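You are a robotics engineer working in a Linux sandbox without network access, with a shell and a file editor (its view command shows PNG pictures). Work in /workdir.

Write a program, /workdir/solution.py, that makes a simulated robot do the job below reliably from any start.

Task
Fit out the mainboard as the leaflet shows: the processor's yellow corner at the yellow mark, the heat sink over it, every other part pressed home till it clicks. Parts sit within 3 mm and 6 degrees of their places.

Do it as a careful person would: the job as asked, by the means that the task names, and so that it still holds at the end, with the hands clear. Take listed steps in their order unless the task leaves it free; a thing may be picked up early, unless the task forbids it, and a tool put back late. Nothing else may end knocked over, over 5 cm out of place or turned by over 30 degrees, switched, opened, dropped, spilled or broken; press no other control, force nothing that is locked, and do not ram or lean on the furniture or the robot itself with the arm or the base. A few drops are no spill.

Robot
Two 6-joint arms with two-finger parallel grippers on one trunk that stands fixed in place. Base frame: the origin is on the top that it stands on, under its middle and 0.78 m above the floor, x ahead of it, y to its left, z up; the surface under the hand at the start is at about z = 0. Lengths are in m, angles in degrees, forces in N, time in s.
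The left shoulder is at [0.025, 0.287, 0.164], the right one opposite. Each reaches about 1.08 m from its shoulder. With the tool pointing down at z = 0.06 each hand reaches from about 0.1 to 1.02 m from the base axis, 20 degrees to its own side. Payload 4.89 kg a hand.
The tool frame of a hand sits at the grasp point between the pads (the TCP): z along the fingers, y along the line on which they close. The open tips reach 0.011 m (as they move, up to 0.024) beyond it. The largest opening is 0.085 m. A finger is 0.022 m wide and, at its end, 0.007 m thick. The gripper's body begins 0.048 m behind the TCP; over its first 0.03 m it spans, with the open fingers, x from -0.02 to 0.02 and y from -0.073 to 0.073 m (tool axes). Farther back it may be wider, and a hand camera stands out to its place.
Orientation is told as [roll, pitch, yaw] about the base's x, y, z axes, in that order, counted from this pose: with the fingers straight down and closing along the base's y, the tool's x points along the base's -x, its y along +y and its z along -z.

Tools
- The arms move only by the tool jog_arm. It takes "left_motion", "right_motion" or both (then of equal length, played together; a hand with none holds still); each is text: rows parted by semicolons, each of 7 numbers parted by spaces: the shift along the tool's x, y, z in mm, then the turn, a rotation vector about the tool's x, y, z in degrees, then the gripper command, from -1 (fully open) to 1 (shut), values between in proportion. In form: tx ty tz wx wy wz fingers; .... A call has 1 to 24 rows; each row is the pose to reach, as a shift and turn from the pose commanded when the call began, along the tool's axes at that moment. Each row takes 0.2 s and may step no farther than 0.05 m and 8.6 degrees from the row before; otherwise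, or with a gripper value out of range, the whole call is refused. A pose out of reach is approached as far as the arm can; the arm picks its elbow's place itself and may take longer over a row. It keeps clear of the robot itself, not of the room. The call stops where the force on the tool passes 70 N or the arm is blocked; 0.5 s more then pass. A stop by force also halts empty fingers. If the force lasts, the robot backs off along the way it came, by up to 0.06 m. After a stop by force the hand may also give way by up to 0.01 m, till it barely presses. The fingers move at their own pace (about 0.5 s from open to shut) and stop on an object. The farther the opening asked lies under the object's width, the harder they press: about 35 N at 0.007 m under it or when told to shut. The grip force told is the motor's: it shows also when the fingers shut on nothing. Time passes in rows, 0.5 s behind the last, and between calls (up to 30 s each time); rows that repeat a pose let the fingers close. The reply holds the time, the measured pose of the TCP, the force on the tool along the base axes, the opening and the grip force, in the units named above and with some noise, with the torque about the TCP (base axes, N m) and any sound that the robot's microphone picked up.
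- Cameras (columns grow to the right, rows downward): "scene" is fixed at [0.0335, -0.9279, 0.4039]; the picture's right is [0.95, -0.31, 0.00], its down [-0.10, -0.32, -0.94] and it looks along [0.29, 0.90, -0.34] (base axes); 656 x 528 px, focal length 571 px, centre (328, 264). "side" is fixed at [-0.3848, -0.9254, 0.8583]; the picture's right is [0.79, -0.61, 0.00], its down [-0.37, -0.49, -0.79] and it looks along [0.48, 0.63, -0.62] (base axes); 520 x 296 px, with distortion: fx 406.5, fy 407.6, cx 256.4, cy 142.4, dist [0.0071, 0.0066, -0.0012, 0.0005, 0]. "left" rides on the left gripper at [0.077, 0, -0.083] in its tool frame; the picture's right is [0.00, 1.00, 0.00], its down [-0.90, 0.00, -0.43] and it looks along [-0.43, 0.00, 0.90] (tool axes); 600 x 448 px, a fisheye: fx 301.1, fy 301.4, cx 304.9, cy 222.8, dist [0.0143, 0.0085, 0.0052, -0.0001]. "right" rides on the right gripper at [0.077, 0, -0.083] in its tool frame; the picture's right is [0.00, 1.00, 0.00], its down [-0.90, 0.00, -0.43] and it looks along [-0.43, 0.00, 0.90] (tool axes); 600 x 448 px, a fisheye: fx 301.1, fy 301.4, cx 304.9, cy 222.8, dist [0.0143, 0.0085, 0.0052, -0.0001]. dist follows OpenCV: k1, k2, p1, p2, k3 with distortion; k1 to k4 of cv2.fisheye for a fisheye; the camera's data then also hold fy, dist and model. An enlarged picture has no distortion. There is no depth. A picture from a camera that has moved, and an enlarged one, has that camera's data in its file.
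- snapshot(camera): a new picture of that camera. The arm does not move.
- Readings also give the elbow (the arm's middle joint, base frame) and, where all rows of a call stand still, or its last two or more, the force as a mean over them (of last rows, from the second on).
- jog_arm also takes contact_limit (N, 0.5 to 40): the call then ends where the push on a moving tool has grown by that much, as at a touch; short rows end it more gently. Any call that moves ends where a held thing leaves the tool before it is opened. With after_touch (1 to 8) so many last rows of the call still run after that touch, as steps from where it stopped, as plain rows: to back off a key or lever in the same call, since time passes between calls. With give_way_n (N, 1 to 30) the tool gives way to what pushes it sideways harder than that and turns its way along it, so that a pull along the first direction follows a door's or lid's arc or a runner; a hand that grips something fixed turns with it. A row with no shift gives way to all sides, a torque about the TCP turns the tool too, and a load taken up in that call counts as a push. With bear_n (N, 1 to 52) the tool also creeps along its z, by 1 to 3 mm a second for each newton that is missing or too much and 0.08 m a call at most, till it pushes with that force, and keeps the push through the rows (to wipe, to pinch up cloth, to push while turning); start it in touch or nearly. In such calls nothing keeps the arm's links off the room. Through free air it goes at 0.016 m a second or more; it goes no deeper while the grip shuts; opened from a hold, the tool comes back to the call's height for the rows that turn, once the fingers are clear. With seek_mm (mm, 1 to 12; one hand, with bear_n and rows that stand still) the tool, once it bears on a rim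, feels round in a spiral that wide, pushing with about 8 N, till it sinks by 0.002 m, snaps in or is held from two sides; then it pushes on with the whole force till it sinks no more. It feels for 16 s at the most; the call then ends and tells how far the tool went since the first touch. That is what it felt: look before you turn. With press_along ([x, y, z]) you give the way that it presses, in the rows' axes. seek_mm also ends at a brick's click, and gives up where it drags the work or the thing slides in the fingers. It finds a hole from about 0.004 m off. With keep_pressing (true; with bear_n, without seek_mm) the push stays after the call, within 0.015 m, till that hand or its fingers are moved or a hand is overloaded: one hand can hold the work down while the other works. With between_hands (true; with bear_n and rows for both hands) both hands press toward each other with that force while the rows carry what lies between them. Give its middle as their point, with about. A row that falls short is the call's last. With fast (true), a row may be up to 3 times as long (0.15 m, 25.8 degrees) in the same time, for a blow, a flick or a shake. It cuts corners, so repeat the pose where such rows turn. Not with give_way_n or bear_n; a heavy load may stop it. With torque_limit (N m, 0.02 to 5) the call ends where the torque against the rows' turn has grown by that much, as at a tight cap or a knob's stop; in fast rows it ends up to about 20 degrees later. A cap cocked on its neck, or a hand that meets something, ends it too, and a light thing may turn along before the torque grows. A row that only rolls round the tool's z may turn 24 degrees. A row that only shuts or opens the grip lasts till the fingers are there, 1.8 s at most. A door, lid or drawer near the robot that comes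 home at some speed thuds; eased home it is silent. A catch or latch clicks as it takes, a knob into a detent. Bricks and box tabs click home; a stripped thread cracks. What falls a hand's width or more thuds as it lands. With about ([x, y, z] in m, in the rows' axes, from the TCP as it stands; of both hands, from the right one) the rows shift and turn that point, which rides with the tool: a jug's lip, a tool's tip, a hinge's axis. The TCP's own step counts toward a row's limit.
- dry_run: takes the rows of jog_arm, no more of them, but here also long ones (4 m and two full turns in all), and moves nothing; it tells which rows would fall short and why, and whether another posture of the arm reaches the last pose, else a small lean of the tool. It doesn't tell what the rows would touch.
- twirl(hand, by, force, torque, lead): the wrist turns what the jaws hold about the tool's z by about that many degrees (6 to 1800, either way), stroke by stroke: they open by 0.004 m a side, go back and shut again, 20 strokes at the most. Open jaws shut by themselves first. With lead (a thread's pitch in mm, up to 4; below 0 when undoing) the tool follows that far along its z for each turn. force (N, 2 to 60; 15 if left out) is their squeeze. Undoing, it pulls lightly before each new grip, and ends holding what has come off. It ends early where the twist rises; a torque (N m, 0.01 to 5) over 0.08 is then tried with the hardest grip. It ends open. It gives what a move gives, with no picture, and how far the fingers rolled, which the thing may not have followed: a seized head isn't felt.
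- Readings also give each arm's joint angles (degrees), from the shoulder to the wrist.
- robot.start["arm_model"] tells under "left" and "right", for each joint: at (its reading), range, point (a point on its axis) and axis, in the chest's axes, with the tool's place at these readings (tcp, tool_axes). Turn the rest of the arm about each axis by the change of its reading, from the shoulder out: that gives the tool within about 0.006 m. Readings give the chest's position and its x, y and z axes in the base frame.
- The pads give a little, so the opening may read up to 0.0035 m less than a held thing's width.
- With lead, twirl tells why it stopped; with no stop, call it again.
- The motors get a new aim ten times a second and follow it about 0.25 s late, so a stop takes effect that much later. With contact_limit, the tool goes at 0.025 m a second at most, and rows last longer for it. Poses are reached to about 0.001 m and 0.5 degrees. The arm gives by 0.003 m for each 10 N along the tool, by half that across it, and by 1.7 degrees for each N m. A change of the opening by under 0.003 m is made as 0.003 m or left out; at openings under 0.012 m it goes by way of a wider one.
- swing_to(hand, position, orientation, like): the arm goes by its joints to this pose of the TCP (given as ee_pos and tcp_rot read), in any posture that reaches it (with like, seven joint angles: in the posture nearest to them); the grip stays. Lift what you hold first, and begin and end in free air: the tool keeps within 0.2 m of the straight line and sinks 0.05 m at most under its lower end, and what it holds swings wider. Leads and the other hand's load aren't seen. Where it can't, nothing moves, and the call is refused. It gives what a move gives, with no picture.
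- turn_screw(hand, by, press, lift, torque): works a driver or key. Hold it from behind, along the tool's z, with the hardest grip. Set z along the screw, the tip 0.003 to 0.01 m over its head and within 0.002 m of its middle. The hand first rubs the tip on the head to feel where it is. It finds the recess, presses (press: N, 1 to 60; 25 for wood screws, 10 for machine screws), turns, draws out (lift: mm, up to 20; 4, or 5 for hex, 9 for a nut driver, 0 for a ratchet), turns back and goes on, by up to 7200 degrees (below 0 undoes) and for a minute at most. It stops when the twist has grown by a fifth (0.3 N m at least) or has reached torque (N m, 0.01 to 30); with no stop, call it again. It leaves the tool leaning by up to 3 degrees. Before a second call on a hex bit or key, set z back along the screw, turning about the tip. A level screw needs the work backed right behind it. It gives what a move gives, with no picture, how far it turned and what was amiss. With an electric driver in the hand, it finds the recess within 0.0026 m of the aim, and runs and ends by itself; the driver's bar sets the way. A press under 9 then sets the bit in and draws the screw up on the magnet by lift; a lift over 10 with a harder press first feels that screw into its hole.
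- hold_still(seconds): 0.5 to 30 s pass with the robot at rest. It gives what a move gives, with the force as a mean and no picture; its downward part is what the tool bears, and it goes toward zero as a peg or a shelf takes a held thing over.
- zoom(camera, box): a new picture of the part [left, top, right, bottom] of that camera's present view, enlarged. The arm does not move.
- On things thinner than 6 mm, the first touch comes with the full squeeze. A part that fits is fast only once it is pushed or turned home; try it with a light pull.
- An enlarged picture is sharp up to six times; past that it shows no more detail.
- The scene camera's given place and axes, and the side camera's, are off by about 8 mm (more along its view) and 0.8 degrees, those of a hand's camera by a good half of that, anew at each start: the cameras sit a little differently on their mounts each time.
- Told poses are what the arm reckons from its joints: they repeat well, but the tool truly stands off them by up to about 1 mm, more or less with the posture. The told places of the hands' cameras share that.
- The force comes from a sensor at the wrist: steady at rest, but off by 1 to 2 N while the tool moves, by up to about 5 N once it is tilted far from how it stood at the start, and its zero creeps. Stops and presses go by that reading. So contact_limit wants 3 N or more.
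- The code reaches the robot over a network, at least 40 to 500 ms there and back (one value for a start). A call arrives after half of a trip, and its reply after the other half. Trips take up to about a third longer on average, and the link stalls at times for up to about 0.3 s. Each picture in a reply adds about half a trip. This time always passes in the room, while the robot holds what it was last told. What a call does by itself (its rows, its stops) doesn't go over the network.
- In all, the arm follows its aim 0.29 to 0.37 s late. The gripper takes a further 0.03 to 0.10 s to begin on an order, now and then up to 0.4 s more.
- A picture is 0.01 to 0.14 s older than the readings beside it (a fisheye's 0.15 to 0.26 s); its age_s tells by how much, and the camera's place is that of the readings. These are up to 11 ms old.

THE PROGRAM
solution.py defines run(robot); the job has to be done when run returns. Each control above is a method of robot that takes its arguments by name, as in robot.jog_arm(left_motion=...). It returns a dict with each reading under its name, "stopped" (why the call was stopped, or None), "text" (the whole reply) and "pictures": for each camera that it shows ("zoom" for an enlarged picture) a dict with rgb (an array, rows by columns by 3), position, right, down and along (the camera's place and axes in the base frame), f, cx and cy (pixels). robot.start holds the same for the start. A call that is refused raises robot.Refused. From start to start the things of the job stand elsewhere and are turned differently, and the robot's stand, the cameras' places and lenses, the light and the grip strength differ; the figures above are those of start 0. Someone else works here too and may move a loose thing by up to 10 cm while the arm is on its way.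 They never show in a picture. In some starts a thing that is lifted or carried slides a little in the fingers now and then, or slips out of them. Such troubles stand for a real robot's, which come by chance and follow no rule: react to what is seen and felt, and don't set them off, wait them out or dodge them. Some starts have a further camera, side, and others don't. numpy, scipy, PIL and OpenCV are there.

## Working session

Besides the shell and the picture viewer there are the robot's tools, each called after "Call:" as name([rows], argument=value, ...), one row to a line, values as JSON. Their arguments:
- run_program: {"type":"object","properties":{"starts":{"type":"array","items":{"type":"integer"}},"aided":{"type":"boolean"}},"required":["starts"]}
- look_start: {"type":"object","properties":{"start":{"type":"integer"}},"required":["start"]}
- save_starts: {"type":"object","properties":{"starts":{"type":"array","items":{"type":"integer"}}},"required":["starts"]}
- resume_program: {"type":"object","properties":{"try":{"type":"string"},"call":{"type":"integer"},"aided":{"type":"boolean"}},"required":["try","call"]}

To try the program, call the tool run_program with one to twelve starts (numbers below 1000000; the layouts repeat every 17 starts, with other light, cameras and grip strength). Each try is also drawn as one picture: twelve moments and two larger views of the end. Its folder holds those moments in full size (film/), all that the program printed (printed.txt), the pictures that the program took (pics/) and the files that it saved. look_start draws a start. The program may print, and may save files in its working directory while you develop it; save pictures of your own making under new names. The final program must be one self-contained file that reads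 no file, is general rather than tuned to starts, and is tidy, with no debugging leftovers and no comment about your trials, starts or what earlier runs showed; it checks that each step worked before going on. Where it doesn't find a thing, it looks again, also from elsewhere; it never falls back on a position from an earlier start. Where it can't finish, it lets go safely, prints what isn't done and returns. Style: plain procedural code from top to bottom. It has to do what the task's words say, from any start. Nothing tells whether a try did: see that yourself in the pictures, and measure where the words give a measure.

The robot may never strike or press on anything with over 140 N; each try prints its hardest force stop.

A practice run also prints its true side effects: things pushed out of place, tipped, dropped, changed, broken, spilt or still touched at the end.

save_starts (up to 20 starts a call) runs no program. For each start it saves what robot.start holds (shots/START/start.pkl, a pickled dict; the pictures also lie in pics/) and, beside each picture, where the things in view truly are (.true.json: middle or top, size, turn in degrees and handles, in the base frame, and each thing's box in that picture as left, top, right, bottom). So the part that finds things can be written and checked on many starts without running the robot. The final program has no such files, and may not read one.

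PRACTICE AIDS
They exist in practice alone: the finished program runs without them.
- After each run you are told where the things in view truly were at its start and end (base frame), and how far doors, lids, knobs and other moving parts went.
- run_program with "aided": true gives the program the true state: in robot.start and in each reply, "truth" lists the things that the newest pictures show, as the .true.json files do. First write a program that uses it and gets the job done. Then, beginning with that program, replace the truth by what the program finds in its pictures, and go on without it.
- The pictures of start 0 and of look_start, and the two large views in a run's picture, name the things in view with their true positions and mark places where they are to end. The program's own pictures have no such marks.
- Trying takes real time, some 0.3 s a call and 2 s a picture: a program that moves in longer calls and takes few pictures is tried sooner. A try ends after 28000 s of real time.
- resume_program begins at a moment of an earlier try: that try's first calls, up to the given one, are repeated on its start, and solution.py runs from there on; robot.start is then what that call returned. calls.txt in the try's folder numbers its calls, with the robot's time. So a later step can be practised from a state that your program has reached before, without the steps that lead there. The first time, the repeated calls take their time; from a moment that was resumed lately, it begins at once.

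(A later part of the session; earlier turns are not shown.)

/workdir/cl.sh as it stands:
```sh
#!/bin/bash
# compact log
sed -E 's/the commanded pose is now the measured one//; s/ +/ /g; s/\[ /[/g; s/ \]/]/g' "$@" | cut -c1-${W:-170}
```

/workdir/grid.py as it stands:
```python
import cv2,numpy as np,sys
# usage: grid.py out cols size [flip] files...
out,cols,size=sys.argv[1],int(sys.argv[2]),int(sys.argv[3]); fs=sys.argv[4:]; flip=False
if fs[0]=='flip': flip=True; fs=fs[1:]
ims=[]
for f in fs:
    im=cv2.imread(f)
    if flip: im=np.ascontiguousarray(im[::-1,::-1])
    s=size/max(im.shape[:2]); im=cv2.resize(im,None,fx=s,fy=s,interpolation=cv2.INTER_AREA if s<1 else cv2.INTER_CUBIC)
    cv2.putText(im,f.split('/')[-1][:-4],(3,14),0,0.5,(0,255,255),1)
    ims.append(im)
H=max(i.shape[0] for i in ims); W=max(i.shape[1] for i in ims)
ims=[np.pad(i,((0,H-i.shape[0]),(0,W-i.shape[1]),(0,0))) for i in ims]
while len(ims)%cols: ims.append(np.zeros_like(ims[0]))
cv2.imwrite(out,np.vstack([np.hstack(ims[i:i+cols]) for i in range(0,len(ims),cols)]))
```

Call:
run_program(starts=[3,4,5,6], aided=true)

```text
start 3: the program ran to its end; ended at 693 s after 473 calls; force stops 0; side effects: none; picture: runs/022_start3/film.png
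truly, at the start (base frame, m): processor middle [0.28, -0.272, 0.017], turned -90.0 degrees; round heat sink middle [0.504, -0.301, 0.018], turned -54.0 degrees; chipset heat sink middle [0.127, -0.291, 0.009], turned 59.0 degrees; regulator heat sink middle [0.324, -0.223, 0.007], turned -1.0 degrees; regulator heat sink middle [0.331, -0.38, 0.02], turned -90.0 degrees; coin cell middle [0.28, -0.33, 0.017], turned -90.0 degrees; beeper middle [0.167, -0.374, 0.007], turned 23.0 degrees; red memory stick middle [0.233, 0.239, 0.026], turned -78.0 degrees; red memory stick middle [0.239, 0.213, 0.026], turned -78.0 degrees; red memory stick middle [0.244, 0.186, 0.026], turned -78.0 degrees; red memory stick middle [0.249, 0.16, 0.026], turned -78.0 degrees; push pin middle [0.212, -0.287, 0.007], turned 150.0 degrees; push pin middle [0.521, -0.409, 0.007], turned 104.0 degrees; push pin middle [0.445, -0.415, 0.007], turned 47.0 degrees; push pin middle [0.334, -0.275, 0.015], turned 115.0 degrees; processor fan middle [0.396, -0.514, 0.008], turned -127.0 degrees
truly, at the end (base frame, m): processor middle [0.395, -0.051, 0.019], turned -90.0 degrees; round heat sink middle [0.504, -0.301, 0.018], turned -54.0 degrees; chipset heat sink middle [0.28, -0.13, 0.023], turned 90.0 degrees; regulator heat sink middle [0.46, -0.076, 0.026], turned -90.0 degrees; regulator heat sink middle [0.46, -0.024, 0.026], turned -90.0 degrees; coin cell middle [0.266, -0.076, 0.019], turned -86.0 degrees; beeper middle [0.304, -0.096, 0.022], turned 175.0 degrees; red memory stick middle [0.39, -0.139, 0.032], turned -90.0 degrees; red memory stick middle [0.305, 0.124, 0.003], turned -89.0 degrees; red memory stick middle [0.39, 0.016, 0.032], turned -90.0 degrees; red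 memory stick middle [0.39, -0.116, 0.032], turned -90.0 degrees; push pin middle [0.212, -0.287, 0.007], turned 150.0 degrees; push pin middle [0.521, -0.409, 0.007], turned 104.0 degrees; push pin middle [0.445, -0.415, 0.007], turned 47.0 degrees; push pin middle [0.332, -0.276, 0.015], turned -156.0 degrees; processor fan middle [0.396, -0.514, 0.008], turned -127.0 degrees
Not done: memory stick, round heat sink, push pin, push pin, push pin, push pin, fan, yellow card, blue card

start 4: the program ran to its end; ended at 1116 s after 873 calls; force stops 0; side effects: none; picture: runs/022_start4/film.png
truly, at the start (base frame, m): processor middle [0.28, -0.222, 0.017], turned -90.0 degrees; round heat sink middle [0.471, -0.227, 0.018], turned -90.0 degrees; chipset heat sink middle [0.117, -0.258, 0.009], turned 144.0 degrees; regulator heat sink middle [0.185, -0.105, 0.007], turned -10.0 degrees; regulator heat sink middle [0.331, -0.33, 0.02], turned -90.0 degrees; coin cell middle [0.28, -0.28, 0.017], turned -90.0 degrees; beeper middle [0.465, -0.396, 0.007], turned 173.0 degrees; red memory stick middle [0.32, 0.285, 0.026], turned -88.0 degrees; red memory stick middle [0.321, 0.258, 0.026], turned -88.0 degrees; red memory stick middle [0.322, 0.231, 0.026], turned -88.0 degrees; red memory stick middle [0.323, 0.204, 0.026], turned -88.0 degrees; push pin middle [0.099, -0.061, 0.007], turned -3.0 degrees; push pin middle [0.574, -0.401, 0.007], turned -108.0 degrees; push pin middle [0.534, -0.315, 0.007], turned 145.0 degrees; push pin middle [0.513, -0.366, 0.007], turned -27.0 degrees; processor fan middle [0.33, -0.436, 0.008], turned -84.0 degrees
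truly, at the end (base frame, m): processor middle [0.395, 0.0, 0.019], turned -90.0 degrees; round heat sink middle [0.395, 0.0, 0.039], turned -90.0 degrees; chipset heat sink middle [0.28, -0.08, 0.023], turned 90.0 degrees; regulator heat sink middle [0.46, -0.026, 0.026], turned -90.0 degrees; regulator heat sink middle [0.46, 0.026, 0.026], turned -90.0 degrees; coin cell middle [0.266, -0.026, 0.019], turned -66.0 degrees; beeper middle [0.304, -0.046, 0.022], turned -29.0 degrees; red memory stick middle [0.39, -0.065, 0.032], turned -90.0 degrees; red memory stick middle [0.39, -0.088, 0.032], turned -90.0 degrees; red memory stick middle [0.39, 0.088, 0.032], turned -90.0 degrees; red memory stick middle [0.39, 0.066, 0.032], turned -90.0 degrees; push pin middle [0.355, 0.04, 0.032], turned 85.0 degrees; push pin middle [0.435, -0.04, 0.032], turned -11.0 degrees; push pin middle [0.435, 0.04, 0.032], turned 162.0 degrees; push pin middle [0.355, -0.04, 0.032], turned -66.0 degrees; processor fan middle [0.395, 0.0, 0.059], turned -91.0 degrees
All parts are fitted.

start 5: the program crashed; ended at 1194 s after 691 calls; force stops 0; side effects: none; picture: runs/022_start5/film.png
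truly, at the start (base frame, m): processor middle [0.273, -0.312, 0.017], turned -90.0 degrees; round heat sink middle [0.49, -0.336, 0.018], turned -83.0 degrees; chipset heat sink middle [0.152, -0.533, 0.009], turned 150.0 degrees; regulator heat sink middle [0.324, -0.34, 0.02], turned -90.0 degrees; regulator heat sink middle [0.334, -0.404, 0.015], turned 6.0 degrees; coin cell middle [0.273, -0.37, 0.017], turned -90.0 degrees; beeper middle [0.188, -0.352, 0.007], turned -169.0 degrees; red memory stick middle [0.249, 0.164, 0.026], turned -98.0 degrees; red memory stick middle [0.246, 0.137, 0.026], turned -98.0 degrees; red memory stick middle [0.242, 0.11, 0.026], turned -98.0 degrees; red memory stick middle [0.238, 0.084, 0.026], turned -98.0 degrees; push pin middle [0.146, -0.113, 0.007], turned 68.0 degrees; push pin middle [0.258, -0.533, 0.007], turned 146.0 degrees; push pin middle [0.51, -0.478, 0.007], turned 57.0 degrees; push pin middle [0.462, -0.544, 0.007], turned 130.0 degrees; processor fan middle [0.585, -0.441, 0.008], turned -160.0 degrees
truly, at the end (base frame, m): processor middle [0.395, -0.1, 0.019], turned -90.0 degrees; round heat sink middle [0.49, -0.336, 0.018], turned -83.0 degrees; chipset heat sink middle [0.28, -0.18, 0.023], turned -90.0 degrees; regulator heat sink middle [0.46, -0.074, 0.026], turned -90.0 degrees; regulator heat sink middle [0.46, -0.126, 0.026], turned 90.0 degrees; coin cell middle [0.266, -0.126, 0.019], turned -79.0 degrees; beeper middle [0.304, -0.146, 0.022], turned 7.0 degrees; red memory stick middle [0.39, -0.034, 0.032], turned -90.0 degrees; red memory stick middle [0.39, -0.188, 0.032], turned -90.0 degrees; red memory stick middle [0.39, -0.166, 0.032], turned -90.0 degrees; red memory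 stick middle [0.249, 0.157, 0.003], turned 82.0 degrees; push pin middle [0.146, -0.113, 0.007], turned 68.0 degrees; push pin middle [0.258, -0.533, 0.007], turned 146.0 degrees; push pin middle [0.51, -0.478, 0.007], turned 57.0 degrees; push pin middle [0.462, -0.544, 0.007], turned 130.0 degrees; processor fan middle [0.585, -0.441, 0.008], turned -160.0 degrees
Traceback (most recent call last):
  File "solution.py", line 2126, in run
    do_job(undone)
    ~~~~~~^^^^^^^^
  File "solution.py", line 2114, in do_job
    if not do_step(undone[0]):
           ~~~~~~~^^^^^^^^^^^
  File "solution.py", line 2069, in do_step
    follow(other)
    ~~~~~~^^^^^^^
  File "solution.py", line 1927, in follow
    if look_closely(fixture) or search(fixture):
                                ~~~~~~^^^^^^^^^
  File "solution.py", line 1909, in search
    DEBUG("close", name, views)
    ~~~~~^^^^^^^^^^^^^^^^^^^^^^
  File "solution.py", line 2176, in DEBUG
    for k,v in enumerate(views): v['name']=name; keep(f+'abcdef'[k],v,[(KINDS[NAMES[name]]['shape'],T)])
                                                        ~~~~~~~~^^^
IndexError: string index out of range

start 6: the program ran to its end; ended at 1852 s after 1275 calls; force stops 0; side effects: none; picture: runs/022_start6/film.png
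truly, at the start (base frame, m): processor middle [0.243, -0.289, 0.017], turned -88.0 degrees; round heat sink middle [0.55, -0.248, 0.018], turned -80.0 degrees; chipset heat sink middle [0.2, -0.405, 0.013], turned -180.0 degrees; regulator heat sink middle [0.292, -0.273, 0.015], turned -89.0 degrees; regulator heat sink middle [0.37, -0.438, 0.015], turned 54.0 degrees; coin cell middle [0.245, -0.347, 0.017], turned -88.0 degrees; beeper middle [0.199, -0.207, 0.007], turned -114.0 degrees; red memory stick middle [0.26, 0.251, 0.026], turned -87.0 degrees; red memory stick middle [0.261, 0.224, 0.026], turned -87.0 degrees; red memory stick middle [0.262, 0.197, 0.026], turned -87.0 degrees; red memory stick middle [0.263, 0.17, 0.026], turned -87.0 degrees; push pin middle [0.175, -0.292, 0.007], turned 121.0 degrees; push pin middle [0.107, -0.091, 0.007], turned -170.0 degrees; push pin middle [0.388, -0.219, 0.007], turned 148.0 degrees; push pin middle [0.483, -0.52, 0.007], turned 119.0 degrees; processor fan middle [0.427, -0.299, 0.008], turned 60.0 degrees
truly, at the end (base frame, m): processor middle [0.345, -0.05, 0.019], turned -90.0 degrees; round heat sink middle [0.346, -0.049, 0.039], turned -90.0 degrees; chipset heat sink middle [0.23, -0.13, 0.023], turned -90.0 degrees; regulator heat sink middle [0.41, -0.024, 0.026], turned -90.0 degrees; regulator heat sink middle [0.41, -0.076, 0.026], turned 90.0 degrees; coin cell middle [0.216, -0.076, 0.019], turned -62.0 degrees; beeper middle [0.254, -0.096, 0.022], turned 96.0 degrees; red memory stick middle [0.34, 0.016, 0.032], turned -90.0 degrees; red memory stick middle [0.34, -0.138, 0.032], turned -90.0 degrees; red memory stick middle [0.34, 0.038, 0.032], turned -90.0 degrees; red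 memory stick middle [0.34, -0.115, 0.032], turned -90.0 degrees; push pin middle [0.305, -0.01, 0.032], turned -150.0 degrees; push pin middle [0.305, -0.09, 0.032], turned 136.0 degrees; push pin middle [0.385, -0.01, 0.032], turned 109.0 degrees; push pin middle [0.385, -0.09, 0.032], turned -7.0 degrees; processor fan middle [0.346, -0.049, 0.059], turned 90.0 degrees
Not done: yellow card, blue card
```

```bash
cd /workdir; cat sumlog.py; F='^\[[0-9]+\] (down|shut|note load|open|press |light|TEXT)'; W=180 ./cl.sh runs/022_start3/log.txt | grep -v -E "$F" | tail -32; echo; W=180 ./cl.sh runs/022_start5/log.txt | grep -v -E "$F" | sed -n '/close_stick4/,$p' | tail -70 | head -60
```

```text
import sys,glob,re
run=sys.argv[1]
for d in sorted(glob.glob(f'runs/{run}_start*'),key=lambda d:int(d.split('start')[1])):
    L=open(d+'/log.txt').read().split('\n')[:-1]; done=sum('DONE' in l for l in L)
    print('##',d[5:],'done',done,L[-1][:8],open(d+'/printed.txt').read().strip().split('\n')[-1][:90] if glob.glob(d+'/printed.txt') else '')
    out=[]
    for i,l in enumerate(L):
        m=re.search(r'_hand_\S+ moved \[(.*?)\]',l)
        big=m and max(abs(float(x)) for x in m.group(1).split())>2
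        low=re.search(r'_(pre|hand|seat|seated)_.*score 0\.[0-3]',l)
        if re.search(r'TROUBLE|!!|searching|no move|put failed|setting down|sought|blocked|missing \[.+\]|NONE|INDUCED',l) and 'sank and' not in l and not re.search(r'fell short .. .* ..$',l) or big or low or ' tips ' in l and 'coincell' not in ''.join(L[i-8:i]):
            out.append('    '+re.sub(r'\s+',' ',l.replace('the commanded pose is now the measured one','').replace('note ',''))[:130])
    n=int(sys.argv[2]) if len(sys.argv)>2 else 10
    print('\n'.join(out[:n])+(f'\n    ... {len(out)-n} more' if len(out)>n else ''),end='\n' if out else '')
[562] !! jog right fell short [] [389. -140. 93.] []
[568] 051_seated_stick2 moved [-0.1 -0.3 -0.9 0.3 0.1 0.2] score 0.59 TRUE- [-1.2 0.5 1.7] tilt 0
[568] note offset [0.32 0.14 -1.4 0.45 -0.13 0.23]
[568] note DONE memory stick
[589] 052_close_stick3 2 [1.64, 1.64, 1.64] at [244.9 186.4 26.] up [-0. -0. 1.] x [0.98 0.2 0.] TRUE- [-0.9 -0.4 -0.] tilt 0
[589] == PLAN memory stick 3 left (1, 0, 0) cost 0.89 to board [-5. 66. 14. 0. 0. 0.] cpu 38
[593] 053_pre_stick3 moved [0.4 0. 0.1 -0. 0.1 0.1] score 0.70 TRUE- [-1.3 -0.4 -0.1] tilt 0
[600] lifted [245.1 186.9 78.7] F [-0.5 0.5 -0.3] w 5.2 
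[605] 054_hand_stick3 moved [0. 0. 0.3 -0. 0.4 0.] score 0.59 TRUE- [-1.1 -0.3 0.1] tilt 0 before TRUE- [-1. -0.3 0.4] tilt 0
[605] 055_seat_board moved [0.6 -0. -0. 0. 0. 0.1] score 0.62
[608] touch [391.2 15.9 65.1] F [-0.7 0.1 -0.7] w 5.2 touch [0.1 0.3 5.2 -0.2 0.3 0.1]
[612] pressed [391.5 15.8 58.9] F [-5.5 0.5 29.7] w 5.2 heard: snap [0.8 0. -1. -0.4 -0.2 0.]
[615] !! jog left fell short [] [389. 18. 92.] []
[621] 056_seated_stick3 moved [-0.3 -0.2 0.9 -0.7 0.1 0.1] score 0.72 TRUE- [-1.8 0.5 0.3] tilt 0
[621] note offset [0.5 -0.39 -0.02 -1.06 -0.04 0.17]
[621] note DONE memory stick
[627] 057_close_stick4 2 [1.36, 1.36, 1.36] at [239.5 213.6 26.1] up [-0. -0. 1.] x [0.98 0.2 0.] TRUE- [-0.5 -0.6 -0.1] tilt 0
[627] == PLAN memory stick 4 left (1, 0, 0) cost 0.89 to board [-5. 88. 14. 0. 0. 0.] cpu 42
[631] 058_pre_stick4 moved [0.5 -0.5 0.1 0.1 0.1 0.1] score 0.69 TRUE- [-1. -0.1 -0.1] tilt 0
[638] lifted [240.1 213.3 79.] F [-1.3 0.3 -0.1] w 5.2 
[642] !! jog left stopped in row 8 (left hand): the held thing left the tool; [] [351. 84. 100.] []
[642] lost [351.1 84.1 100.1] F [-1.2 0.5 0.2] w 0.0 stopped in row 8 (left hand): the held thing left the tool; 
[642] note put failed stopped in row 8 (left hand): the held thing left the tool; 
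[642] note TROUBLE memory stick 4 stopped in row 8 (left hand): the held thing left the tool; 
[642] note searching memory stick 4 0
[653] 063_close_stick4 4 [1.01, 0.99, 0.97] at [305.7 123.2 1.5] up [0.03 -1. 0.] x [1. 0.03 0.] TRUE- [-0.7 0.8 1.5] tilt 90
[666] 064_close_stick4 2 [1.35, 1.34, 1.34] at [306.3 124.2 2.6] up [0.01 -1. -0.] x [1. 0.01 0.] TRUE- [-1.3 -0.2 0.4] tilt 90
[666] note no move memory stick 4
[675] 065_close_stick4 2 [1.41, 1.4, 1.37] at [306.5 124.3 2.6] up [0.02 -1. -0.] x [1. 0.02 -0.] TRUE- [-1.5 -0.3 0.4] tilt 90
[675] note no move memory stick 4
[684] 066_close_stick4 2 [1.39, 1.36, 1.35] at [305.8 124.4 1.8] up [0.02 -1. 0.] x [1. 0.02 -0.] TRUE- [-0.8 -0.4 1.2] tilt 90
[684] note no move memory stick 4

[801] 064_close_stick4 2 [1.64, 1.64, 1.64] at [247.8 163.7 26.] up [-0. 0. 1.] x [0.99 -0.16 0.] TRUE- [-0.8 0.3 -0.] tilt 0
[801] == PLAN memory stick 4 left (1, 0, 0) cost 0.89 to board [-5. 66. 14. 0. 0. 0.] cpu 47
[806] 065_pre_stick4 moved [-0. 0.2 0. -0. 0.1 -0.1] score 0.68 TRUE- [-0.8 0.1 -0.] tilt 0
[814] lifted [247.5 164.1 79.3] F [0.3 -0.4 -0.4] w 5.3 
[821] 066_hand_stick4 moved [-0. 0. 0.1 -0. 0.3 -0.2] score 0.47 TRUE- [-0.8 0.1 0.4] tilt 0 before TRUE- [-0.9 0.2 0.5] tilt 0
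[821] 067_seat_board moved [0.2 0.1 -0.1 0. 0. -0.] score 0.56
[826] touch [390.7 -34.5 65.8] F [0. 0.4 0.1] w 5.3 touch [0. -0.2 5.5 0.1 0.1 0.]
[830] pressed [390.6 -34.2 59.5] F [-1.4 1.4 30.7] w 5.3 heard: snap [0.3 -0.2 -0.8 -0.3 -0.4 0.]
[834] !! jog left fell short [] [389. -33. 91.] []
[841] 068_seated_stick4 moved [0.1 -0.3 0.4 -0.3 0.5 0.1] score 0.65 TRUE- [-1.4 0.6 0.4] tilt 0
[841] note offset [0.3 -0.63 -0.38 -0.67 0.11 0.11]
[841] note DONE memory stick
[849] 069_close_stick1 2 [1.27, 1.19, 1.17] at [237.4 70. 13.9] up [-0.16 -0.98 -0.12] x [-0.99 0.16 -0.02] TRUE- [0.6 -1. 1.1] tilt 97
[849] note HAND OVER left (2, 180, 1) [330. 0. 130. -0. -68.88 166.3] 4
[862] 070_pre_stick1 moved [-0.3 -0.5 -0.2 0.1 0.4 -0.1] score 0.57 TRUE- [0.9 -0.5 1.3] tilt 97
[871] lifted [185.4 76.3 55.3] F [0.5 0. -1.8] w 36.0 
[877] 071_hand_stick1 moved [-0.1 -0.1 -0.1 0.1 -0. 0.1] score 0.45 TRUE- [0.5 1.2 0.6] tilt 46 before TRUE- [0.4 1.1 0.6] tilt 46
[889] 072_pre_stick1 moved [0.5 1.1 -0.3 0.2 0.2 -0.9] score 0.64 TRUE- [0. -0.9 1.] tilt 46
[906] lifted [350.2 -31.4 186.2] F [2.1 -0.5 2.3] w 5.3 
[906] note offer (1, 0, 1) None
[906] note setting down rack [238.95 83.75 8.17]
[912] 073_hand_stick1 moved [0.4 -0.1 -0.2 -0.1 -1. -0.] score 0.54 TRUE- [0.5 -0. -1.5] tilt 3 before TRUE- [0.8 -0.1 -1.7] tilt 3
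[912] 074_seat_rack moved [0.1 -0.1 -0. 0. -0. -0.] score 0.08
[912] note setting down rack [242.6 110.5 8.17]
[916] 075_hand_stick1 moved [0.2 -0. -0.1 -0. -0.2 -0.] score 0.57 TRUE- [0.3 0.3 -1.] tilt 2 before TRUE- [0.4 0.3 -1.1] tilt 2
[916] 076_seat_rack moved [-0. -0. -0. -0. -0. -0.] score 0.08
[916] note setting down rack [246.24 137.25 8.17]
[920] 077_hand_stick1 moved [0.1 -0. -0.1 -0. -0. 0.] score 0.57 TRUE- [0.4 0.3 -1.3] tilt 2 before TRUE- [0.5 0.3 -1.4] tilt 2
[920] 078_seat_rack moved [0.1 0.1 -0. 0. -0. 0.] score 0.09
[934] find rack [0.17, 0.17, 0.13]
[934] 079_close_rack 2 [0.17, 0.17, 0.13] at [244.4 123.9 8.] up [-0. 0. 1.] x [-0.99 0.13 -0.]
[934] note searching rack 0
[958] find rack [0.38, 0.38, 0.38]
[958] 084_close_rack 4 [0.38, 0.38, 0.38] at [297.7 25.1 8.] up [-0. -0. 1.] x [1. 0.09 0.]
[975] find rack [0.32, 0.32, 0.29]
[975] 085_close_rack 2 [0.32, 0.32, 0.29] at [297.7 25.1 8.] up [-0. -0. 1.] x [1. 0.09 0.]
[975] find rack [0.15, 0.15, 0.15]
[975] note searching rack 1
[996] find rack [0.23, 0.23, 0.22]
[996] note searching rack 2
[1105] find rack [0.27, 0.27, 0.27]
[1105] note searching rack 3
[1194] find rack [0.37, 0.37, 0.36]
[1194] 107_close_rack 22 [0.37, 0.37, 0.36] at [68.1 -644.8 8.] up [0. 0. 1.] x [-1. -0. 0.]
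```

```bash
cd /workdir && F='^\[[0-9]+\] (down|shut|note load|open|press |light|TEXT)'; W=180 ./cl.sh runs/022_start5/log.txt | grep -v -E "$F" | sed -n '/PLAN memory stick 1/,/close_stick2/p' | head -30; python3 grid.py v/g.png 3 520 runs/022_start5/074_seat_racka.jpg runs/022_start5/079_close_racka.jpg runs/022_start5/079_close_rackb.jpg runs/022_start3/064_close_stick4a.jpg runs/022_start3/064_close_stick4b.jpg runs/022_start5/069_close_stick1a.jpg
```

```text
[544] == PLAN memory stick 1 left (1, 0, 1) cost 0.89 to board [-5. -66. 14. 0. 0. 0.] cpu 31
[550] 043_pre_stick1 moved [-0.1 0.1 -0. -0. -0.2 -0.1] score 0.71 TRUE- [-1.3 0.5 -0.] tilt 0
[558] lifted [238.9 83.7 79.] F [0. -1.1 -0.9] w 5.3 
[565] 044_hand_stick1 moved [-0.1 0. 0. -0. 0.1 0.] score 0.37 TRUE- [-0.8 -0.4 -4.9] tilt 0 before TRUE- [-1. -0.4 -4.9] tilt 0
[565] 045_seat_board moved [-0.1 -0.1 -0. -0. -0. -0.] score 0.57
[570] touch [390.6 -166.4 70.5] F [0. -1.2 -0.6] w 5.3 touch [0.4 -0.2 10.3 -0.1 -0.2 0.1]
[590] sought [389.6 -168.5 67.8] F [0.4 0.1 5.9] w 5.3 [0.3 -0.4 7.6 2.3 -1.3 -1.]
[591] note put failed doesn't go in
[593] 046_hand_stick1 moved [0.1 0. -0. -0. -0.4 0.] score 0.41 TRUE- [-1.3 -0.2 -4.] tilt 0 before TRUE- [-1.2 -0.2 -4.] tilt 0
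[593] 047_seat_board moved [-0.3 0.2 -0. -0. -0. 0.] score 0.60
[598] touch [390.9 -165.9 68.8] F [1.8 -0.9 -2.6] w 5.3 touch [0.9 0.3 8.6 0.1 -0.2 -0.3]
[606] sought [392.6 -165.9 68.] F [-0.9 -1.3 -0.3] w 5.3 stopped in row 5 (left hand): it sank and bears again, or is held from two sides; [1.8 -0.2 7.8 -0.5 0.7 -0.1]
[607] note put failed doesn't go in
[607] note setting down rack [238.85 84.12 8.2]
[612] 048_hand_stick1 moved [-0.2 0. 0. 0.1 0.6 0.] score 0.35 TRUE- [-0.6 0.5 -7.8] tilt 1 before TRUE- [-0.8 0.5 -7.8] tilt 1
[612] 049_seat_rack moved [0.1 -0.5 -0.1 -0. 0. -0.] score 0.39
[616] touch [238.4 83.4 62.5] F [0.1 -0.5 0.7] w 5.3 touch [-0.4 -0.2 8.3 -0. -0.1 -0.1]
[627] sought [233.9 80. 61.5] F [-0.6 0.3 1.] w 5.3 stopped in row 5 (left hand): it sank and bears again, or is held from two sides; [-4.3 -3.9 7.3 0.4 -0.2 -0.3]
[628] note setting down rack [238.85 84.12 8.2]
[636] 050_hand_stick1 moved [0.1 -0. 0. 0. 0. -0.] score 0.37 TRUE- [-0.3 -0.1 -6.8] tilt 1 before TRUE- [-0.2 -0.1 -6.8] tilt 1
[636] 051_seat_rack moved [-0. 0.2 0. 0. -0. -0.] score 0.28
[646] note TROUBLE memory stick 1 doesn't go in
[653] 052_close_stick1 2 [1.21, 1.21, 1.21] at [237.2 67.2 14.7] up [-0.14 -0.98 -0.12] x [-0.99 0.13 0.02] TRUE- [-0.2 -0.2 0.3] tilt 97
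[653] note HAND OVER left (2, 180, 1) [330. 0. 130. -0. -68.88 166.3] 4
[662] 053_pre_stick1 moved [0. -0.2 -0.1 0. 0.1 -0.3] score 0.61 TRUE- [-0.2 -0. 0.3] tilt 97
[680] 054_close_stick2 2 [1.52, 1.52, 1.52] at [239.5 110.3 26.] up [-0. 0. 1.] x [0.99 -0.16 0.] TRUE- [-0.5 0.7 -0.] tilt 0
```

View /workdir/v/g.png

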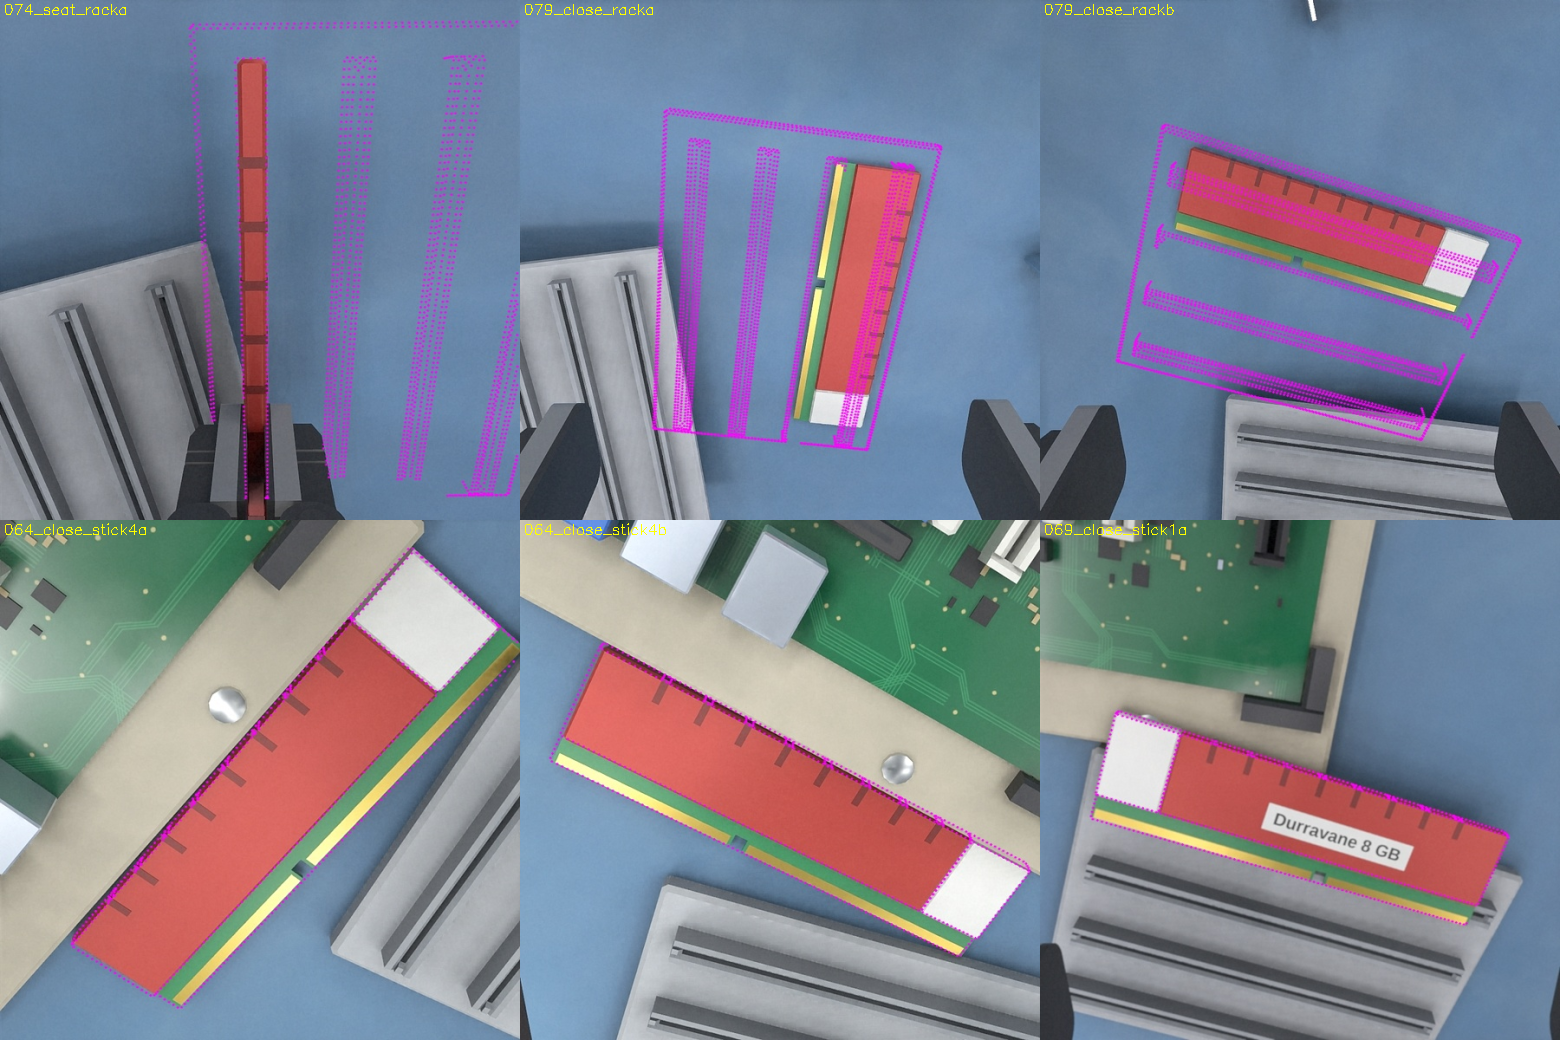

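```bash
cd /workdir && F='^\[[0-9]+\] (note load|open|press |light|TEXT)'; W=150 ./cl.sh runs/022_start5/log.txt | sed -n '/053_pre/,/close_stick2/p'; W=150 ./cl.sh runs/022_start6/log.txt | grep -v -E "$F" | sed -n '/DONE fan/,$p' | head -64; python3 sumlog.py 022 14 | sed -n '/start4/,/start5/p;/start6/,$p'
```

```text
[662] 053_pre_stick1 moved [0. -0.2 -0.1 0. 0.1 -0.3] score 0.61 TRUE- [-0.2 -0. 0.3] tilt 97
[668] down [185.7 72.2 36.8] F [0. -0.5 0.7] w 49.3 
[669] shut [185.5 68.6 41.3] F [-2.3 -9.1 7.7] w 22.7 
[680] 054_close_stick2 2 [1.52, 1.52, 1.52] at [239.5 110.3 26.] up [-0. 0. 1.] x [0.99 -0.16 0.] TRUE- [-0.5 0.7 -0.] tilt 0
[1438] note DONE fan
[1455] 132_close_yellowcard 2 [0.84, 0.84, 0.84] at [449.5 442. 8.4] up [0.97 -0.25 0.] x [0.05 0.2 0.98]
[1455] == PLAN yellow card left (1, 90, 1) cost 4.89 to None [530. 403. 15. -101. -42. -101.] cpu 154
[1460] 133_pre_yellowcard moved [0.4 -0.3 -0. -0. 0. -0.1] score 0.76
[1464] down [471.6 395.8 41.1] F [0.1 0.5 0.2] w 16.0 
[1465] shut [471.6 395.9 41.1] F [-0.1 0.4 0.6] w 2.0 
[1467] lifted [471.6 395.8 66.1] F [-0.5 0.6 -1.1] w 2.0 
[1473] 134_hand_yellowcard moved [-0.1 -0.1 -0.5 -0. -0.2 0.] score 0.80
[1476] touch [614.4 411.5 32.4] F [-0.2 0.1 1.2] w 2.0 touch [-0.9 0.1 -0.4 0.1 0.1 0.1]
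[1485] 135_close_yellowcard 2 [1.05, 1.05, 1.05] at [559.2 420.1 5.3] up [0.71 0.71 -0.01] x [-0.04 0.05 1.]
[1485] == PLAN yellow card left (1, 90, 1) cost 4.59 to None [625. 337. 15. -69. -69. -69.] cpu 157
[1490] 136_pre_yellowcard moved [0.2 -0. 0.1 0.1 -0. -0.1] score 0.87
[1494] down [613.2 413.6 28.6] F [0. 0.6 0.6] w 15.6 
[1495] shut [613.2 413.6 28.6] F [0. 0.3 0.1] w 2.0 
[1497] lifted [613.4 413.6 53.6] F [-0.1 0.5 -0.8] w 2.0 
[1502] 137_hand_yellowcard moved [-0. -0. -0.4 0.4 -0. 0.] score 0.74
[1506] touch [679.7 403.3 28.3] F [-0.3 0.5 3.2] w 2.0 [-1.2 0.6 -0.4 0.2 -0.1 -0.3]
[1514] 138_close_yellowcard 2 [1.09, 1.09, 1.09] at [634.9 369.3 5.5] up [0. 1. -0.01] x [-0.06 0.01 1.]
[1514] == PLAN yellow card left (1, 90, 1) cost 4.59 to None [575. 387. 15. -69. -69. -69.] cpu 159
[1519] 139_pre_yellowcard moved [0.2 0. -0. 0. -0.1 0.1] score 0.84
[1523] down [678.1 402.9 28.3] F [0. 0.4 0.1] w 16.0 
[1524] shut [678. 402.9 28.3] F [0.2 -0.2 0.6] w 2.0 
[1526] lifted [677.7 402.8 52.8] F [-0.3 0.5 -0.8] w 2.0 
[1531] 140_hand_yellowcard moved [-0.1 0.3 -0.4 0.3 -0.1 -0.1] score 0.73
[1534] touch [630.1 452.3 28.2] F [-0.7 0.4 4.6] w 2.0 [-1. 0.9 -1.2 0.2 0. -0.1]
[1543] 141_close_yellowcard 2 [1.02, 1.02, 1.02] at [585.3 418.8 5.] up [-0. 1. -0.] x [-0.07 0. 1.]
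[1543] == PLAN yellow card left (1, 90, 1) cost 4.65 to None [625. 412. 15. -69. -69. -69.] cpu 162
[1548] 142_pre_yellowcard moved [-0.1 0.1 0.2 0.1 0.1 -0.] score 0.82
[1552] down [627.9 452. 28.7] F [0.4 0.5 -0.2] w 15.6 
[1553] shut [627.8 452. 28.7] F [0.1 0.6 0.1] w 2.0 
[1555] lifted [627.8 451.9 53.4] F [0. 0.9 -1.5] w 2.0 
[1559] 143_hand_yellowcard moved [-0. 0.2 0. -0. -0. -0.] score 0.73
[1563] touch [680. 477.4 28.4] F [0.2 0.7 0.8] w 2.0 touch [-0.7 0.8 -0.7 0.3 -0.2 0.2]
[1572] 144_close_yellowcard 2 [1.04, 1.04, 1.04] at [635.1 444. 5.6] up [-0. 1. -0.01] x [-0.07 0.01 1.]
[1572] == PLAN yellow card left (1, 90, 1) cost 4.59 to None [575. 362. 15. -69. -69. -69.] cpu 164
[1577] 145_pre_yellowcard moved [0. 0.1 -0. 0.1 0. -0.1] score 0.82
[1581] down [677.7 477.9 28.2] F [0. 1. 0.1] w 16.4 
[1582] shut [677.7 477.9 28.3] F [0.2 0.8 0.2] w 2.0 
[1584] lifted [678.3 477.9 53.2] F [0.5 1.1 -0.7] w 2.0 
[1588] 146_hand_yellowcard moved [-0.1 0.4 -0.8 0.6 -0.2 -0.1] score 0.73
[1592] touch [629.7 429.1 28.2] F [0.5 0.8 0.7] w 2.0 touch [-0.4 -0.1 0.9 -0.2 -0.2 0.2]
[1599] 147_close_yellowcard 2 [1.08, 1.08, 1.08] at [584.5 395.7 5.2] up [0. 1. -0.] x [-0.07 0. 1.]
[1599] == PLAN yellow card left (1, 90, 1) cost 4.59 to None [625. 412. 15. -69. -69. -69.] cpu 167
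[1604] 148_pre_yellowcard moved [0.2 0. 0. 0. 0. -0.] score 0.84
[1608] down [627.5 429. 27.7] F [0.7 0.7 -0.2] w 16.0 
[1610] shut [627.5 429.1 27.8] F [0.2 1. 0.] w 2.0 
[1611] lifted [627.4 428.2 52.9] F [0.7 1. -0.8] w 2.0 
[1616] 149_hand_yellowcard moved [-0.1 0.4 -0.3 0.1 -0.1 -0.1] score 0.73
[1620] touch [679.4 478.2 27.8] F [0.3 0.8 1.] w 2.0 touch [-0.9 0. -0.1 0.1 0.1 0.1]
[1628] 150_close_yellowcard 2 [1.11, 1.11, 1.11] at [634.3 445. 5.1] up [-0. 1. -0.] x [-0.06 0. 1.]
[1628] == PLAN yellow card left (1, 90, 1) cost 4.65 to None [575. 362. 15. -69. -69. -69.] cpu 170
[1634] 151_pre_yellowcard moved [-0.2 -0.2 0.1 0.1 -0. -0.1] score 0.84
[1638] down [676.7 478.2 29.] F [0. 1.1 0.3] w 16.0 
[1639] shut [677.3 478.3 29.1] F [-0.7 0.7 0.8] w 2.0 
[1641] lifted [677.2 478.4 54.] F [-0.2 1.3 -0.6] w 2.0 
[1645] 152_hand_yellowcard moved [-0.1 0.3 -0.2 0.2 -0.1 -0.1] score 0.73
[1649] touch [629.7 428.7 29.1] F [0.4 0.9 0.7] w 2.0 touch [-0.9 0.1 0.7 -0.2 -0.2 -0.2]
[1656] 153_close_yellowcard 2 [1.07, 1.07, 1.07] at [584.6 395.3 5.2] up [0. 1. -0.] x [-0.07 0. 1.]
[1656] == PLAN yellow card left (1, 90, 1) cost 4.59 to None [625. 412. 15. -69. -69. -69.] cpu 172
[1661] 154_pre_yellowcard moved [0.1 0. 0. 0.1 -0. 0.] score 0.83
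[1665] down [627.2 428.1 28.] F [0.1 0.8 0.3] w 16.4 
[1667] shut [627.2 428.1 28.] F [0.4 0.7 0.5] w 2.0 
[1668] lifted [627.2 428.5 52.8] F [0.4 0.9 -0.9] w 2.0 
[1673] 155_hand_yellowcard moved [-0. -0.1 -0.2 0. -0. 0.] score 0.74
## 022_start4 done 18 [1111] n All parts are fitted.
    [249] 027_seat_tray moved [ 0.2 0.1 0. 0. 0. -0. ] score 0.32
    [747] 089_seat_tray moved [-0.2 -0. -0. -0. 0. -0. ] score 0.38
    [868] 101_seat_tray moved [ 0.4 0.1 -0.1 0. 0. 0. ] score 0.19
    [868] put failed its place isn't where it was
    [869] 103_seat_tray moved [ 0.5 0.1 -0.2 -0. 0. -0. ] score 0.23
    [869] put failed its place isn't where it was
    [869] setting down tray [ 379.12 -326.18 17.19]
    [871] 105_seat_tray moved [ 0.2 -0. -0.1 -0. 0. -0. ] score 0.14
    [871] setting down tray [ 379.21 -290.18 17.2 ]
    [874] 107_seat_tray moved [ 0.1 0. -0.1 -0. -0. -0. ] score 0.26
    [882] TROUBLE push pin 4 its place isn't where it was
    [1022] 122_seat_board moved [ 0.1 0. -0. -0. -0. -0. ] score 0.33
    [1037] tips [260.8 73.6 88.5] F [ 0.2 -0.3 -0.4] w 25.7 
    [1085] 127_hand_bluecard moved [ 1.3 0.2 -0.9 0.3 -1.7 0.2] score 0.36
    ... 1 more
## 022_start5 done 9 [1194] 1 IndexError: string index out of range
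## 022_start6 done 16 [1847] o Not done: yellow card, blue card
    [315] !! jog left stopped in row 2 (left hand): the held thing left the tool; [] [410. 188. 43.] []
    [315] put failed stopped in row 2 (left hand): the held thing left the tool; 
    [315] TROUBLE chipset heat sink stopped in row 2 (left hand): the held thing left the tool; 
    [315] searching chipset heat sink 0
    [431] 040_seat_tray moved [ 0.2 0.3 -0.3 -0. -0. -0. ] score 0.34
    [671] 065_seat_board moved [ 0.2 -0.1 0.1 -0. 0. -0. ] score 0.36
    [724] 069_hand_stick4 moved [ 0.2 0. -0.1 -0. -0.3 0. ] score 0.38 TRUE- [ 1.3 -0.2 0.1] tilt 0 before TRUE- [ 1.5 -0.2 0. ] tilt 
    [789] 076_seat_board moved [-0.1 0.4 -0.1 -0. 0. -0. ] score 0.39
    [987] TROUBLE push pin 3 no way there
    [1117] TROUBLE push pin 3 no way there
    [1144] TROUBLE push pin 3 no way there
    [1169] TROUBLE push pin 3 no way there
    [1196] TROUBLE push pin 3 no way there
    [1222] TROUBLE push pin 3 no way there
    ... 1 more
```

```bash
cd /workdir && F='^\[[0-9]+\] (note load|open|press |light|TEXT|down|shut)'; W=230 ./cl.sh runs/022_start6/log.txt | grep -v -E "$F" | awk -F'[][]' '$2>=960 && $2<=1290' | cut -c1-230 | grep -v -E "_(pre|hand|seat|seated)_|touch|lifted|pressed|offset"| head -50; python3 grid.py v/g.png 3 520 runs/022_start4/101_seat_traya.jpg runs/022_start4/105_seat_traya.jpg runs/022_start5/044_hand_stick1a.jpg
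```

```text
[961] !! jog right fell short [] [304. -92. 91.] []
[966] note DONE push pin
[975] 096_close_pin3 2 [0.98, 0.97, 0.95] at [174.7 -293. 6.] up [0.52 -0.86 -0.03] x [-0.02 0.02 -1.] TRUE- [0.3 1. 1.] tilt 90
[975] == PLAN push pin 3 left (1, -90, 0) cost 1.86 to None [430. -375. 7. 35. 85. -35.] cpu 94
[987] disagrees left [351. 657. 415.] -> [180. -301. 28.] 25 hort: row 24 (row 24: the arm would meet the robot's body; short by 0.015 m and 0.0 degrees; no clear posture reaches the last pose from here; it does with the tool turn
[987] note TROUBLE push pin 3 no way there
[998] 097_close_pin4 2 [0.9, 0.9, 0.9] at [482.3 -520.5 5.5] up [0.49 -0.87 -0.01] x [-0.19 -0.09 -0.98] TRUE- [0.7 0.5 1.5] tilt 90
[998] == PLAN push pin 4 right (1, -90, 0) cost 1.86 to None [505. -400. 7. 35. 85. -35.] cpu 98
[1028] 100_close_pin4 2 [0.96, 0.91, 0.9] at [511. -405. 5.8] up [0.71 -0.7 -0.02] x [0.01 0.04 -1.] TRUE- [1. -0. 1.2] tilt 90
[1028] == PLAN push pin 4 right (1, -60, 1) cost 2.50 to tray [100. -104. 17. -0. -0. -165.] cpu 101
[1062] 104_close_pin4 2 [1.26, 1.26, 1.26] at [346.1 -390.3 24.5] up [-0. 0. 1.] x [0.96 -0.28 0.] TRUE- [0.9 0.3 0.5] tilt 0
[1062] == PLAN push pin 4 right (1, 0, 1) cost 2.16 to round heat sink [40. -40. 3. 0. 0. 135.] cpu 103
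[1090] !! jog right fell short [] [379. -86. 90.] []
[1097] note DONE push pin
[1105] 109_close_pin3 2 [0.96, 0.91, 0.91] at [175.1 -292.9 5.3] up [0.52 -0.86 -0.03] x [-0.06 0. -1.] TRUE- [-0.1 0.9 1.7] tilt 90
[1105] == PLAN push pin 3 left (1, -90, 0) cost 1.86 to None [430. -375. 7. 35. 85. -35.] cpu 107
[1117] disagrees left [351. 657. 415.] -> [180. -301. 28.] 25 hort: row 24 (row 24: the arm would meet the robot's body; short by 0.015 m and 0.0 degrees; no clear posture reaches the last pose from here; it does with the tool tur
[1117] note TROUBLE push pin 3 no way there
[1131] 110_close_pin3 2 [0.85, 0.82, 0.82] at [175.1 -292.4 6.1] up [0.51 -0.86 -0.01] x [-0.22 -0.12 -0.97] TRUE- [-0.1 0.4 0.9] tilt 90
[1131] == PLAN push pin 3 left (1, -75, 0) cost 2.21 to None [155. -225. 7. 35. 85. -35.] cpu 112
[1144] disagrees left [351. 657. 415.] -> [181. -303. 29.] 26 hort: row 24 (row 24: the arm would meet the robot's body; short by 0.018 m and 0.0 degrees; no clear posture reaches the last pose from here; it does with the tool tur
[1144] note TROUBLE push pin 3 no way there
[1157] 111_close_pin3 2 [0.95, 0.95, 0.95] at [174.7 -292.7 5.6] up [0.52 -0.86 -0.01] x [-0.2 -0.1 -0.98] TRUE- [0.3 0.7 1.4] tilt 90
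[1157] == PLAN push pin 3 left (1, -105, 0) cost 2.21 to None [430. -375. 7. 35. 85. -35.] cpu 115
[1169] disagrees left [351. 657. 415.] -> [178. -298. 29.] 25 hort: row 24 (row 24: the arm would meet the robot's body; short by 0.01 m and 0.0 degrees; no clear posture reaches the last pose from here; it does with the tool turn
[1169] note TROUBLE push pin 3 no way there
[1183] 112_close_pin3 2 [0.91, 0.9, 0.9] at [174.7 -292.6 6.2] up [0.51 -0.86 -0.01] x [-0.23 -0.13 -0.97] TRUE- [0.3 0.6 0.8] tilt 90
[1183] == PLAN push pin 3 left (1, -105, 1) cost 2.21 to None [155. -225. 7. 35. 85. -35.] cpu 120
[1196] disagrees left [351. 657. 415.] -> [178. -298. 29.] 43 hort: row 24 (row 24: the arm would meet the robot's body; short by 0.009 m and 1.0 degrees; no clear posture reaches the last pose from here; it does with the tool tur
[1196] note TROUBLE push pin 3 no way there
[1209] 113_close_pin3 2 [0.87, 0.87, 0.86] at [174.9 -292.5 6.3] up [0.51 -0.86 -0.] x [-0.22 -0.13 -0.97] TRUE- [0.1 0.5 0.7] tilt 90
[1209] == PLAN push pin 3 left (1, -60, 0) cost 2.50 to None [155. -225. 7. 35. 85. -35.] cpu 124
[1222] disagrees left [351. 657. 415.] -> [183. -306. 29.] 26 hort: row 24 (row 24: the arm would meet the robot's body; short by 0.022 m and 0.0 degrees; no clear posture reaches the last pose from here; it does with the tool tur
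[1222] note TROUBLE push pin 3 no way there
[1235] 114_close_pin3 2 [0.85, 0.81, 0.81] at [174.9 -292.4 6.2] up [0.51 -0.86 -0.01] x [-0.22 -0.13 -0.97] TRUE- [0.1 0.4 0.8] tilt 90
[1235] == PLAN push pin 3 left (1, -120, 1) cost 2.50 to None [452. -230. 7. 0. 90. 0.] cpu 127
```

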